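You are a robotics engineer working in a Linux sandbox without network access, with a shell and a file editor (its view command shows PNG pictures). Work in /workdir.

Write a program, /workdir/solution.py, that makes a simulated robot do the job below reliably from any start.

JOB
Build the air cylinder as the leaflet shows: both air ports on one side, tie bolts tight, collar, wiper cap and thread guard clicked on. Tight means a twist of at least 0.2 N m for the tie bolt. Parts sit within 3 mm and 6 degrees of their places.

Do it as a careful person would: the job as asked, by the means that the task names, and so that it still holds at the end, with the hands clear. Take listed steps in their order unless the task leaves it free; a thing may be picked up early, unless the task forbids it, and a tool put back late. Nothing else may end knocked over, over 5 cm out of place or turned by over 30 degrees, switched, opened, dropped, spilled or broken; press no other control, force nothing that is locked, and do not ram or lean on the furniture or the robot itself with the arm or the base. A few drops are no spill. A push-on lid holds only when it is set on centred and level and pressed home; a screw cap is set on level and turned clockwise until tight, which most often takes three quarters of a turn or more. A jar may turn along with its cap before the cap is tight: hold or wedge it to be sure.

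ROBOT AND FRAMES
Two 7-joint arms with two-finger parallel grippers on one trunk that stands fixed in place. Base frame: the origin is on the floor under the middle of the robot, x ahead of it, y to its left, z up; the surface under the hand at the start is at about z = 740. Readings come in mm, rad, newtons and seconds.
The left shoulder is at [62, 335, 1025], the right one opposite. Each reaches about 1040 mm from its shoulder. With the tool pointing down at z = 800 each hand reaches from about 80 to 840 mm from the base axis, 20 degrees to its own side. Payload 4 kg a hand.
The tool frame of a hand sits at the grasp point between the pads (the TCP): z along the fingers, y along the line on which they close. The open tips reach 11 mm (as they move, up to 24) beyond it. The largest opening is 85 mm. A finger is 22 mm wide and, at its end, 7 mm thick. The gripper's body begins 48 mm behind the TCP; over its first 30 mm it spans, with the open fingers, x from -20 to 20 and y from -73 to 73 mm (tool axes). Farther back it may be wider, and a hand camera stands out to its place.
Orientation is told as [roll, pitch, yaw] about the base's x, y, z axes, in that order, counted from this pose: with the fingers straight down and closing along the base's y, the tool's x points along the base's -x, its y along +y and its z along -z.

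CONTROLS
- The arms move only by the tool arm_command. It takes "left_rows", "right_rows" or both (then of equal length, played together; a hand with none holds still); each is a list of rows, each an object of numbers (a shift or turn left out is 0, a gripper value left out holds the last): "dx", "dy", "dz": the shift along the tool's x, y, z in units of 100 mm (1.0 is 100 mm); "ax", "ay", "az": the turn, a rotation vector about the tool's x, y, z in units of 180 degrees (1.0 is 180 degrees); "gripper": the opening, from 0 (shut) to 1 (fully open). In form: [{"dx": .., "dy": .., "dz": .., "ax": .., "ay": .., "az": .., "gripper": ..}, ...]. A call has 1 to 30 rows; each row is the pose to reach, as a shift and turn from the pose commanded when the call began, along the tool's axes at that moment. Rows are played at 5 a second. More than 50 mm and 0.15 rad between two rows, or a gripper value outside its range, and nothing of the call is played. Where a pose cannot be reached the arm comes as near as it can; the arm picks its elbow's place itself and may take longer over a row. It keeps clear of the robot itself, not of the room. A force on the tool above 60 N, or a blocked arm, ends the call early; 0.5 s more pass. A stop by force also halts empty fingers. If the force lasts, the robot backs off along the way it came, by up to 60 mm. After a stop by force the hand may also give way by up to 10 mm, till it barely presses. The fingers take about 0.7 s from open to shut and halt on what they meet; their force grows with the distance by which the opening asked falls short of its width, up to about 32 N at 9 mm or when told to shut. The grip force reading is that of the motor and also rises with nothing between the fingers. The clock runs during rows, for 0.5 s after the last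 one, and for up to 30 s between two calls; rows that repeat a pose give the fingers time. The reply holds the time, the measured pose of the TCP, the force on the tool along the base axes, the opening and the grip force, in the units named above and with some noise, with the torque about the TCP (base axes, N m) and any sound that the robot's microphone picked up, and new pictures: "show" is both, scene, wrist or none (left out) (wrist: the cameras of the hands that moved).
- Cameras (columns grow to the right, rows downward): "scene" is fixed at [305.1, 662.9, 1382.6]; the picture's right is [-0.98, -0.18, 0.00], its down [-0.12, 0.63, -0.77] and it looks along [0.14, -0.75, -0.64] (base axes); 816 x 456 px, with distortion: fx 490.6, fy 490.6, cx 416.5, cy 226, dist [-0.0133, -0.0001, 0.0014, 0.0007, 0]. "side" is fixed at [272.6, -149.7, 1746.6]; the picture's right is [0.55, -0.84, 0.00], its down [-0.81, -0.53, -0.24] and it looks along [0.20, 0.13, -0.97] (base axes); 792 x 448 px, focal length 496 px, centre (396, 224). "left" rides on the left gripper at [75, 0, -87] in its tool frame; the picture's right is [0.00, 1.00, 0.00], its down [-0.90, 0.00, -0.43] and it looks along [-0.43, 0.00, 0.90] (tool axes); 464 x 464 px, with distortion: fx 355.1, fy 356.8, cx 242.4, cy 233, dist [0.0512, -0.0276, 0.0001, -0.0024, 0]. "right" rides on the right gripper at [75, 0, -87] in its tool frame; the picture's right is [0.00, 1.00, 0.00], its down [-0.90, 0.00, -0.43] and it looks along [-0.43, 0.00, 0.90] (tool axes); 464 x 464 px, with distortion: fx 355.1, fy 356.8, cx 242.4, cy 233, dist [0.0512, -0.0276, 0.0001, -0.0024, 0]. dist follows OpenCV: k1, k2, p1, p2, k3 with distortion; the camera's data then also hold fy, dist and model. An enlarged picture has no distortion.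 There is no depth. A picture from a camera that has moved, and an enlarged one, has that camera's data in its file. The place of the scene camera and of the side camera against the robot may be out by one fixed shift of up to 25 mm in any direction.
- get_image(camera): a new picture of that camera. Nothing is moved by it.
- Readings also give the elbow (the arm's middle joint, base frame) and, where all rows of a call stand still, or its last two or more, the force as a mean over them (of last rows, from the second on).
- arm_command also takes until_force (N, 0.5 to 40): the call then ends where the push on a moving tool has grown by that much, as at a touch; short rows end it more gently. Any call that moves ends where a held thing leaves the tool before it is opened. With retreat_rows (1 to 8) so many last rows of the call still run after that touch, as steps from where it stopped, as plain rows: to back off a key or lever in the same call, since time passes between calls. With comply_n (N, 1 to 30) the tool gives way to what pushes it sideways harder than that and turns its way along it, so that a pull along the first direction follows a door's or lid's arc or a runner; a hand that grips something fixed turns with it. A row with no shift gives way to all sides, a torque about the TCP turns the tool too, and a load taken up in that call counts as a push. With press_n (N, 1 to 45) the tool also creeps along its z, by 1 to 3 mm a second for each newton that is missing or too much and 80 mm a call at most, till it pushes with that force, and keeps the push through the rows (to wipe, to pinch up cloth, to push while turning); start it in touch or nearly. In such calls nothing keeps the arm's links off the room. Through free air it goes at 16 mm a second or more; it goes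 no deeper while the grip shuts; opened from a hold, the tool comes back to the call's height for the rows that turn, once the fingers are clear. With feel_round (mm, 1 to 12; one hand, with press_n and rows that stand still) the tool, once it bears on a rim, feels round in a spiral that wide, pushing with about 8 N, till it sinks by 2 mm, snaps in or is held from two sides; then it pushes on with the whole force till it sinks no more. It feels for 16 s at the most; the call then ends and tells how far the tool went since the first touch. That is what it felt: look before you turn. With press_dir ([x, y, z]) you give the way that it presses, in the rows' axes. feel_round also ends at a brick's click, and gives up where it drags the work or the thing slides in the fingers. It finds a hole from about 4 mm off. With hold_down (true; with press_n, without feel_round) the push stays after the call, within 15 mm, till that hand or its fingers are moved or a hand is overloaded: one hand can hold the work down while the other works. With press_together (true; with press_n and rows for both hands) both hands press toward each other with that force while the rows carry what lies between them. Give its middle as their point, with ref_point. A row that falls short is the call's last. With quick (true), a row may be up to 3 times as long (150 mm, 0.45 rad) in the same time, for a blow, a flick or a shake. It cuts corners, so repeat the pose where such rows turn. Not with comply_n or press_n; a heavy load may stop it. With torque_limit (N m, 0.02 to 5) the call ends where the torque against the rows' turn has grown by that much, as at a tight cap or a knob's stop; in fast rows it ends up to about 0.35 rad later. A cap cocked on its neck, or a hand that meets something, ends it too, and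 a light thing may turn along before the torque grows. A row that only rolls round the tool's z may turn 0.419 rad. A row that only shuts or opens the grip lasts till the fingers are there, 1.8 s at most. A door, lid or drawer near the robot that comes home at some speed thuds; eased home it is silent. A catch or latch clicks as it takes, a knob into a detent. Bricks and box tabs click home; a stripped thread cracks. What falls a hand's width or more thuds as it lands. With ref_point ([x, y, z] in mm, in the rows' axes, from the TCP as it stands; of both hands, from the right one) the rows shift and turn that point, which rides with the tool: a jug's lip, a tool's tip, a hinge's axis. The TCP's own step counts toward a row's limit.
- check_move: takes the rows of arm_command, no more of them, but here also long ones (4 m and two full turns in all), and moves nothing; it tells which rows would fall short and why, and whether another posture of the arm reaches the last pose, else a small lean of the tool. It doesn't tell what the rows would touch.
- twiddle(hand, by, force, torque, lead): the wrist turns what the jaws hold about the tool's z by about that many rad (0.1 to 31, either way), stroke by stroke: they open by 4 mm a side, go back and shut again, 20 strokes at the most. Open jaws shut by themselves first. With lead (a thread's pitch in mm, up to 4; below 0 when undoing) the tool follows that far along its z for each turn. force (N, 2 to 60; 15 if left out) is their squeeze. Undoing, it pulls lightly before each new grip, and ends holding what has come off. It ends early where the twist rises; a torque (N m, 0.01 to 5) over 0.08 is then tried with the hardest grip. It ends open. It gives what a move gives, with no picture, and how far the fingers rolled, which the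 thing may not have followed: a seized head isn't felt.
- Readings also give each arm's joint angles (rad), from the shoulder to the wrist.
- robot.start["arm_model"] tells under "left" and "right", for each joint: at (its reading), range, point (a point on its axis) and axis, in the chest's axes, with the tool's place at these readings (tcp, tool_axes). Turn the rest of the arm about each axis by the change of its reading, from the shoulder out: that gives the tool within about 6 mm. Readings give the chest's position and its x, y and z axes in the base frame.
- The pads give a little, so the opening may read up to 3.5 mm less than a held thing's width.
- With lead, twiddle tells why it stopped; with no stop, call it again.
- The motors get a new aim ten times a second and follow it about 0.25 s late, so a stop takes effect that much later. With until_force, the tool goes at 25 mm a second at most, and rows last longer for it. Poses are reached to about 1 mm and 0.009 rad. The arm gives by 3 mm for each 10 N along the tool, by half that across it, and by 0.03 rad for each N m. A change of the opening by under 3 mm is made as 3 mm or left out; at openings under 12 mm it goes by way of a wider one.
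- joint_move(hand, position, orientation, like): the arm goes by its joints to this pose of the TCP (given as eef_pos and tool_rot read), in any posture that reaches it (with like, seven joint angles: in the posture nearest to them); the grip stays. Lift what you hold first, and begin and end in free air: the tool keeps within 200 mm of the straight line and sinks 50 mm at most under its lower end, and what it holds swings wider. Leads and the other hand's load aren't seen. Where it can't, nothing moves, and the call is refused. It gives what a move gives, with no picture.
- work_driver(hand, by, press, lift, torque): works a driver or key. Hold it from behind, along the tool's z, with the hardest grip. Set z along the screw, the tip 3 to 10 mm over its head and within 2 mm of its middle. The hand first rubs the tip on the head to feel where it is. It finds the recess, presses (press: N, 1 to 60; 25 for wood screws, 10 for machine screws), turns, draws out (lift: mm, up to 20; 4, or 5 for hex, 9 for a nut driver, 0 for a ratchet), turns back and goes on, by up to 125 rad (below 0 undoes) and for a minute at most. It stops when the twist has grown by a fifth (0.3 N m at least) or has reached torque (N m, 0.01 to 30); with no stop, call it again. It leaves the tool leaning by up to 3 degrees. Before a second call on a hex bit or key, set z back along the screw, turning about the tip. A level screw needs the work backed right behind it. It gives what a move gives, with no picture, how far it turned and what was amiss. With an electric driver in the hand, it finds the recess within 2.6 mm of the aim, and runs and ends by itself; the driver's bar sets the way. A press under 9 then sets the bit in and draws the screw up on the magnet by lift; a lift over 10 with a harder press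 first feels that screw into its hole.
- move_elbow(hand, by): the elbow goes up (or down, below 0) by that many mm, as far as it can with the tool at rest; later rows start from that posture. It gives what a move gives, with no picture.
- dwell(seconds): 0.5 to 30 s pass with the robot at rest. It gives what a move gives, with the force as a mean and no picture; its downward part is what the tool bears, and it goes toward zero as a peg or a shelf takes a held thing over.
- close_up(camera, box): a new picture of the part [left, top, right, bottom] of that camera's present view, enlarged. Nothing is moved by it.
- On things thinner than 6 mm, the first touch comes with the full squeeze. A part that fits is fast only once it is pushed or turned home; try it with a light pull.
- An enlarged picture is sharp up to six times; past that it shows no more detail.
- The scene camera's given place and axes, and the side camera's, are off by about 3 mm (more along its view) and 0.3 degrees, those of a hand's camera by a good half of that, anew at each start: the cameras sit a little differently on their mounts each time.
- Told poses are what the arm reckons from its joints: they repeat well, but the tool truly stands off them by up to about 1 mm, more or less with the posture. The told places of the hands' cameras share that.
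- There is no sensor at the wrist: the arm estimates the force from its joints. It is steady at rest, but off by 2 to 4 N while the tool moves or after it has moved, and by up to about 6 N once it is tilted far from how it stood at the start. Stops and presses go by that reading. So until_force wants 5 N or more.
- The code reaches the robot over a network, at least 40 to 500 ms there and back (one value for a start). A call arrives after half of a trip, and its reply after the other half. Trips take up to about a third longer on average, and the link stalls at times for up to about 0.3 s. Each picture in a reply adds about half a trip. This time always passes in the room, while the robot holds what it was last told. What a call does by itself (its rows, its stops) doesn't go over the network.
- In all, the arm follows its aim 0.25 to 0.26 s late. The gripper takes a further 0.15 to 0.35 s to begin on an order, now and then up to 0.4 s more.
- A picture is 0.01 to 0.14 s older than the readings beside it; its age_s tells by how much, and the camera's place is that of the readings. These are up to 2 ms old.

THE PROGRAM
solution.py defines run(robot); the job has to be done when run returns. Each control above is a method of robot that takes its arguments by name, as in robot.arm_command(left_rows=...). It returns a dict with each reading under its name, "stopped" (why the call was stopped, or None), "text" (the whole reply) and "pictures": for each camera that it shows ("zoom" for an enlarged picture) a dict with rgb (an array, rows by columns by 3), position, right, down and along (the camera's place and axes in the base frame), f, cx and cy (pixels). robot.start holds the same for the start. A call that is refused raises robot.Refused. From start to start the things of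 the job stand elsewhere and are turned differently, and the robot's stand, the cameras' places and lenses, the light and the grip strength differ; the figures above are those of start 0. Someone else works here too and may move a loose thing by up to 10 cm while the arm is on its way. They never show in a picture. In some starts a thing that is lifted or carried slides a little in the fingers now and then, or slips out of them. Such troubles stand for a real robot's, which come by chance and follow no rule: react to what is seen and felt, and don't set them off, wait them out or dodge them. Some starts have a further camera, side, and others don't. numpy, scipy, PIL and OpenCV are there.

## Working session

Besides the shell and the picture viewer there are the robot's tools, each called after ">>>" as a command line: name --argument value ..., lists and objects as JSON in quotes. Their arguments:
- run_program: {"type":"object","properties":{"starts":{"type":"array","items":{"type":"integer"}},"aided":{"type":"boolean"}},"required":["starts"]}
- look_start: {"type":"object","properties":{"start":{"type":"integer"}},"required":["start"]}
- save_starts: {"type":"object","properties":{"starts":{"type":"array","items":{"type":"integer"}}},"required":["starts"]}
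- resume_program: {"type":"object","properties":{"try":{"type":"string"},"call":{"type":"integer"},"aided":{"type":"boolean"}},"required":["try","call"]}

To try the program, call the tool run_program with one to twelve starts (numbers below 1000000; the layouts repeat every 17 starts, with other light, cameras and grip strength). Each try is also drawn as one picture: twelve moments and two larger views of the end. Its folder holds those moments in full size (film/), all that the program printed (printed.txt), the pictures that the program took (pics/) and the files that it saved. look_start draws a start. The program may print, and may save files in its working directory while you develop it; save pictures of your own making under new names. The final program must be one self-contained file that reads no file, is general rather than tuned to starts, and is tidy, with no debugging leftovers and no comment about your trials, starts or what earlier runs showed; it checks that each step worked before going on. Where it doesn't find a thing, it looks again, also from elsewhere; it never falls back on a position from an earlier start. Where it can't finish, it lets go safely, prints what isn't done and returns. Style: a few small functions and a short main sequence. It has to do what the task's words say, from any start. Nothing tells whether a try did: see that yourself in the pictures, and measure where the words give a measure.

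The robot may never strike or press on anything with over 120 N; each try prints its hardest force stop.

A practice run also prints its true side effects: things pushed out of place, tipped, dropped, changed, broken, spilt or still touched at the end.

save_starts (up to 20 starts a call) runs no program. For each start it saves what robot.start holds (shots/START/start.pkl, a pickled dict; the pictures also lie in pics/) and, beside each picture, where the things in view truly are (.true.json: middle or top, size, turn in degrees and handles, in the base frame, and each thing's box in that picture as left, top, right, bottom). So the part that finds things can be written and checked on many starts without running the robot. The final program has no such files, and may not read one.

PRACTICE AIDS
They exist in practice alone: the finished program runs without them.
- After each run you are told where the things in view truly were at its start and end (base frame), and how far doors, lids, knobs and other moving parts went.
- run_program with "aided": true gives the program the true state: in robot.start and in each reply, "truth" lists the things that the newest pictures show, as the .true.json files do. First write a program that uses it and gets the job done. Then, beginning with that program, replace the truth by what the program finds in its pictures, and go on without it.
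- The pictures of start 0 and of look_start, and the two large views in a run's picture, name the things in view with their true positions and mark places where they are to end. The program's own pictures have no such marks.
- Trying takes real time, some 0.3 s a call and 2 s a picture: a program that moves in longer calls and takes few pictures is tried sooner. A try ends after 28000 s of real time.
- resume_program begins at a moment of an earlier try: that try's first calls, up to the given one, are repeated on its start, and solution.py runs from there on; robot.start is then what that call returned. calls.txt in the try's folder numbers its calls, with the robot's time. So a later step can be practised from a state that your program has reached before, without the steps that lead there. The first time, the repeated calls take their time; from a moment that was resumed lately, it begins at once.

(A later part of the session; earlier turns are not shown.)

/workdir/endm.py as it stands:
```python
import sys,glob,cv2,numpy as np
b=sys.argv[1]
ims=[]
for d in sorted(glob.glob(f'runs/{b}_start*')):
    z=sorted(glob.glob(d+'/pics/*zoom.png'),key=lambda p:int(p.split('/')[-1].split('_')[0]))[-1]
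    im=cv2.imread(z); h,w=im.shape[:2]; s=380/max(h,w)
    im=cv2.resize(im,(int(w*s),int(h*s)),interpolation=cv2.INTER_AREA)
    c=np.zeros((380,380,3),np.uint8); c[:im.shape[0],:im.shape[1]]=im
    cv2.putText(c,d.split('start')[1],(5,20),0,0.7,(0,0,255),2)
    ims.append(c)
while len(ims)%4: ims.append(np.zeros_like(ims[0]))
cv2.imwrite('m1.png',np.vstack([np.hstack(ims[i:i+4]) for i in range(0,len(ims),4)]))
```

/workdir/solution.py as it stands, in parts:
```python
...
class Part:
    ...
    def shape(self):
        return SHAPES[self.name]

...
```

```bash
cd /workdir && python3 endm.py 070 && ls runs/070_start175 runs/070_start175/film && for s in 166 167 168 169 170 171 172 173 174 175 176 177; do echo "$s snaps: $(grep -ci 'snap' runs/070_start$s/calls.txt) thuds: $(grep -ci 'thud' runs/070_start$s/calls.txt)"; done; head -5 runs/070_start175/calls.txt | cut -c1-250
```

```text
runs/070_start175:
calls.txt
film
film.png
pics
printed.txt
solution.py

runs/070_start175/film:
00_0s.png
01_79s.png
02_202s.png
03_337s.png
04_537s.png
05_828s.png
06_1305s.png
07_1622s.png
08_2002s.png
09_2480s.png
10_3512s.png
11_4068s.png
166 snaps: 0 thuds: 0
167 snaps: 0 thuds: 0
168 snaps: 0 thuds: 0
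169 snaps: 0 thuds: 0
170 snaps: 0 thuds: 0
171 snaps: 0 thuds: 0
172 snaps: 0 thuds: 0
173 snaps: 0 thuds: 0
174 snaps: 0 thuds: 0
175 snaps: 0 thuds: 0
176 snaps: 0 thuds: 0
177 snaps: 0 thuds: 0
1 1.9 s move_elbow
2 4.7 s move_elbow
3 13.9 s joint_move
4 15.1 s arm_command
5 23.7 s joint_move
```

View /workdir/runs/070_start175/film.png

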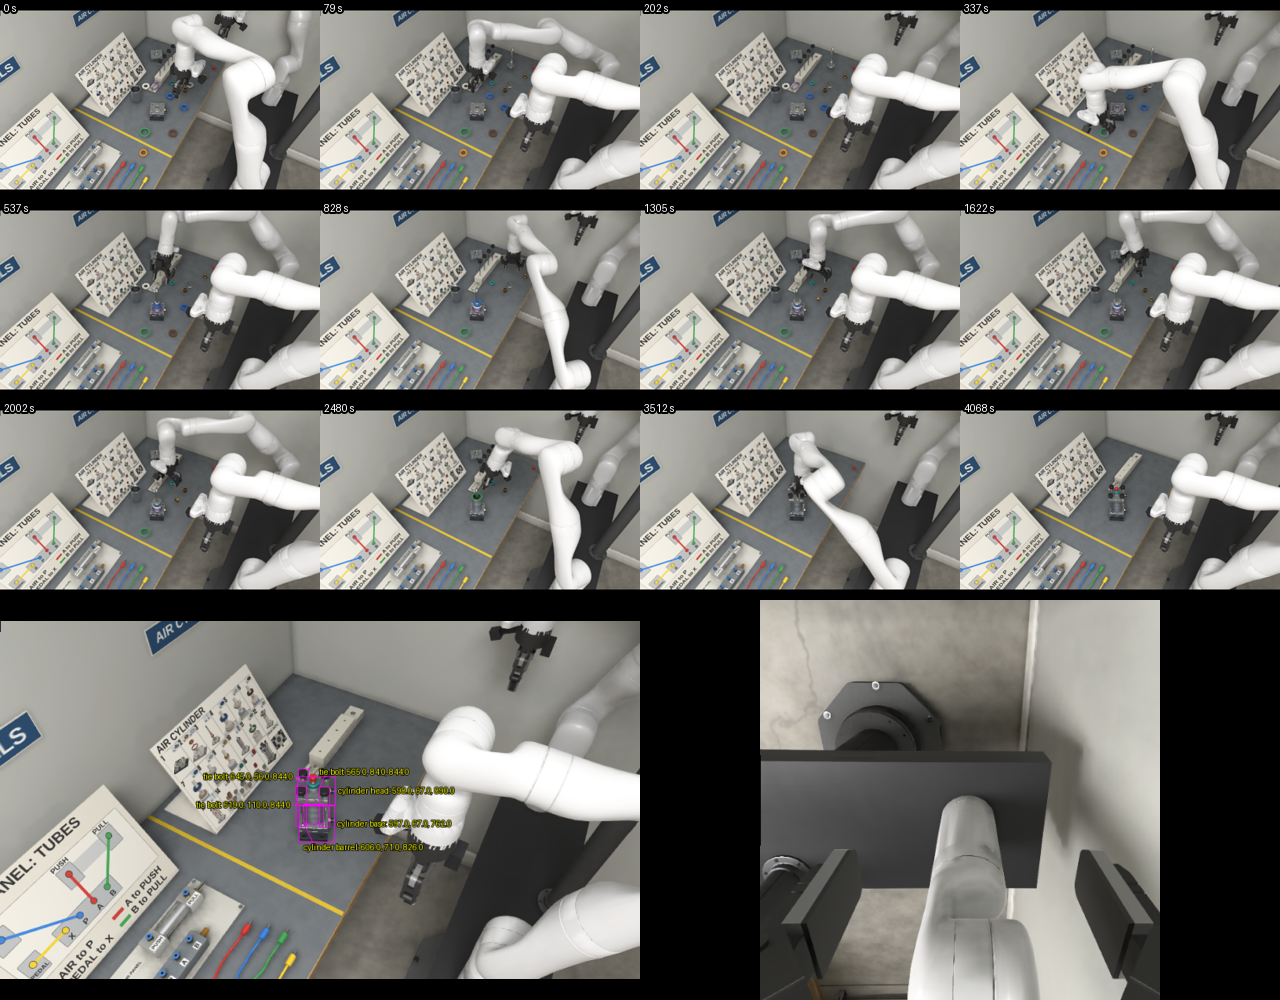

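```bash
cd /workdir && python3 - <<'E'
import glob,cv2,numpy as np
ims=[]
for d in sorted(glob.glob('runs/070_start*')):
    z=sorted(glob.glob(d+'/film/*.png'))[-1]
    im=cv2.imread(z); h,w=im.shape[:2]
    im=im[int(0.08*h):int(0.9*h),int(0.28*w):int(0.78*w)]
    im=cv2.resize(im,(420,386),interpolation=cv2.INTER_CUBIC)
    cv2.putText(im,d.split('start')[1],(5,20),0,0.7,(0,0,255),2)
    ims.append(im)
cv2.imwrite('m2.png',np.vstack([np.hstack(ims[i:i+4]) for i in range(0,12,4)]))
E
cmp solution.py runs/070_start175/solution.py && echo same; cp solution.py solution_final_070.py
```

```text
same
```

View /workdir/m1.png

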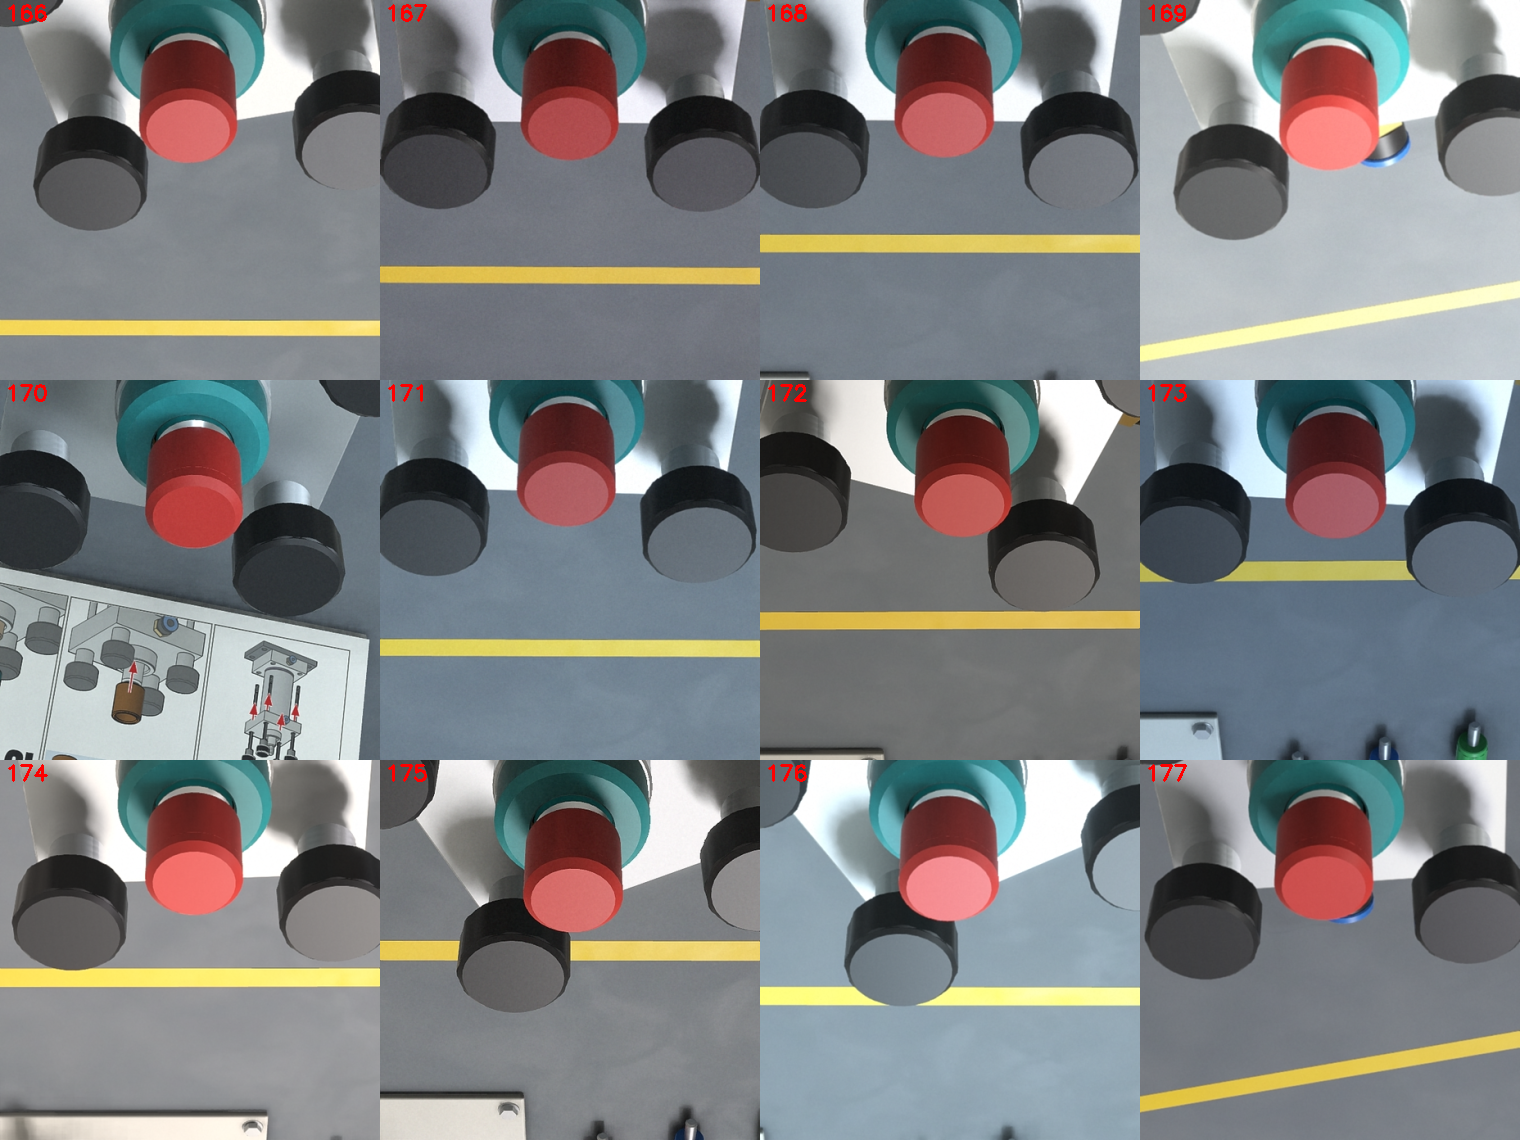

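View /workdir/m2.png

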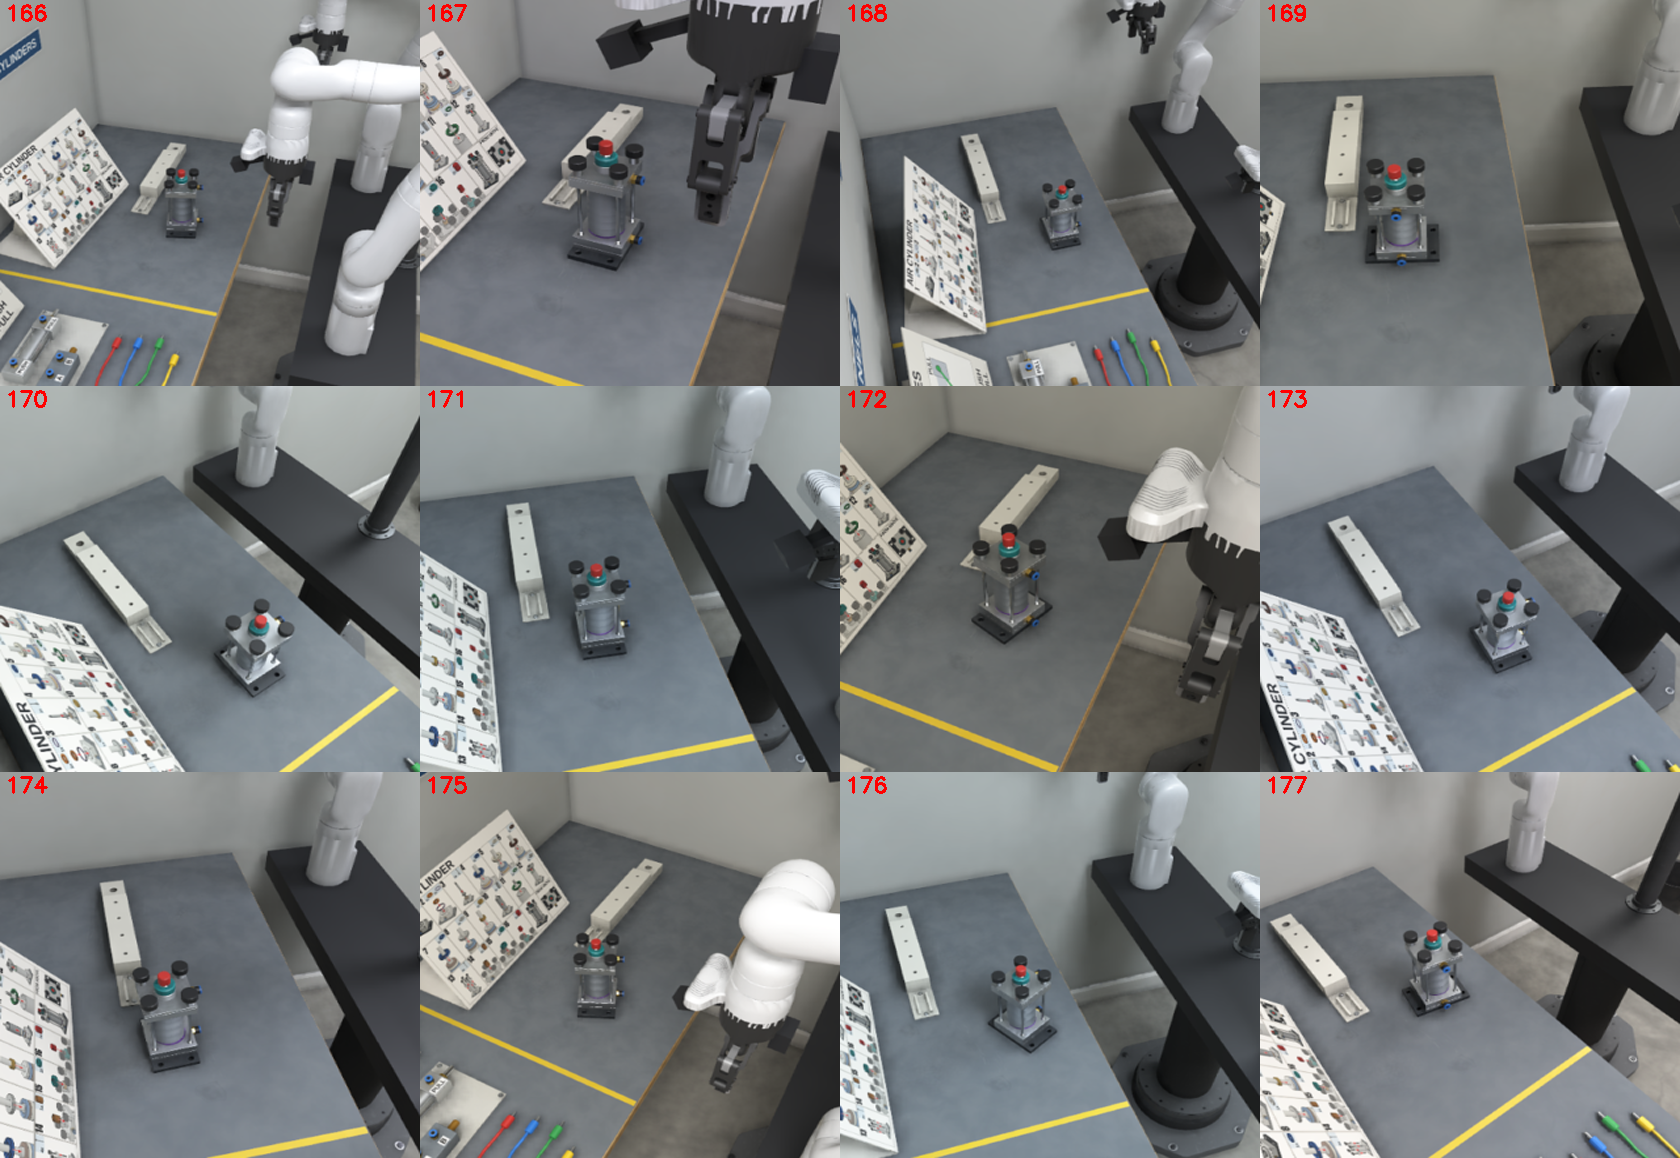

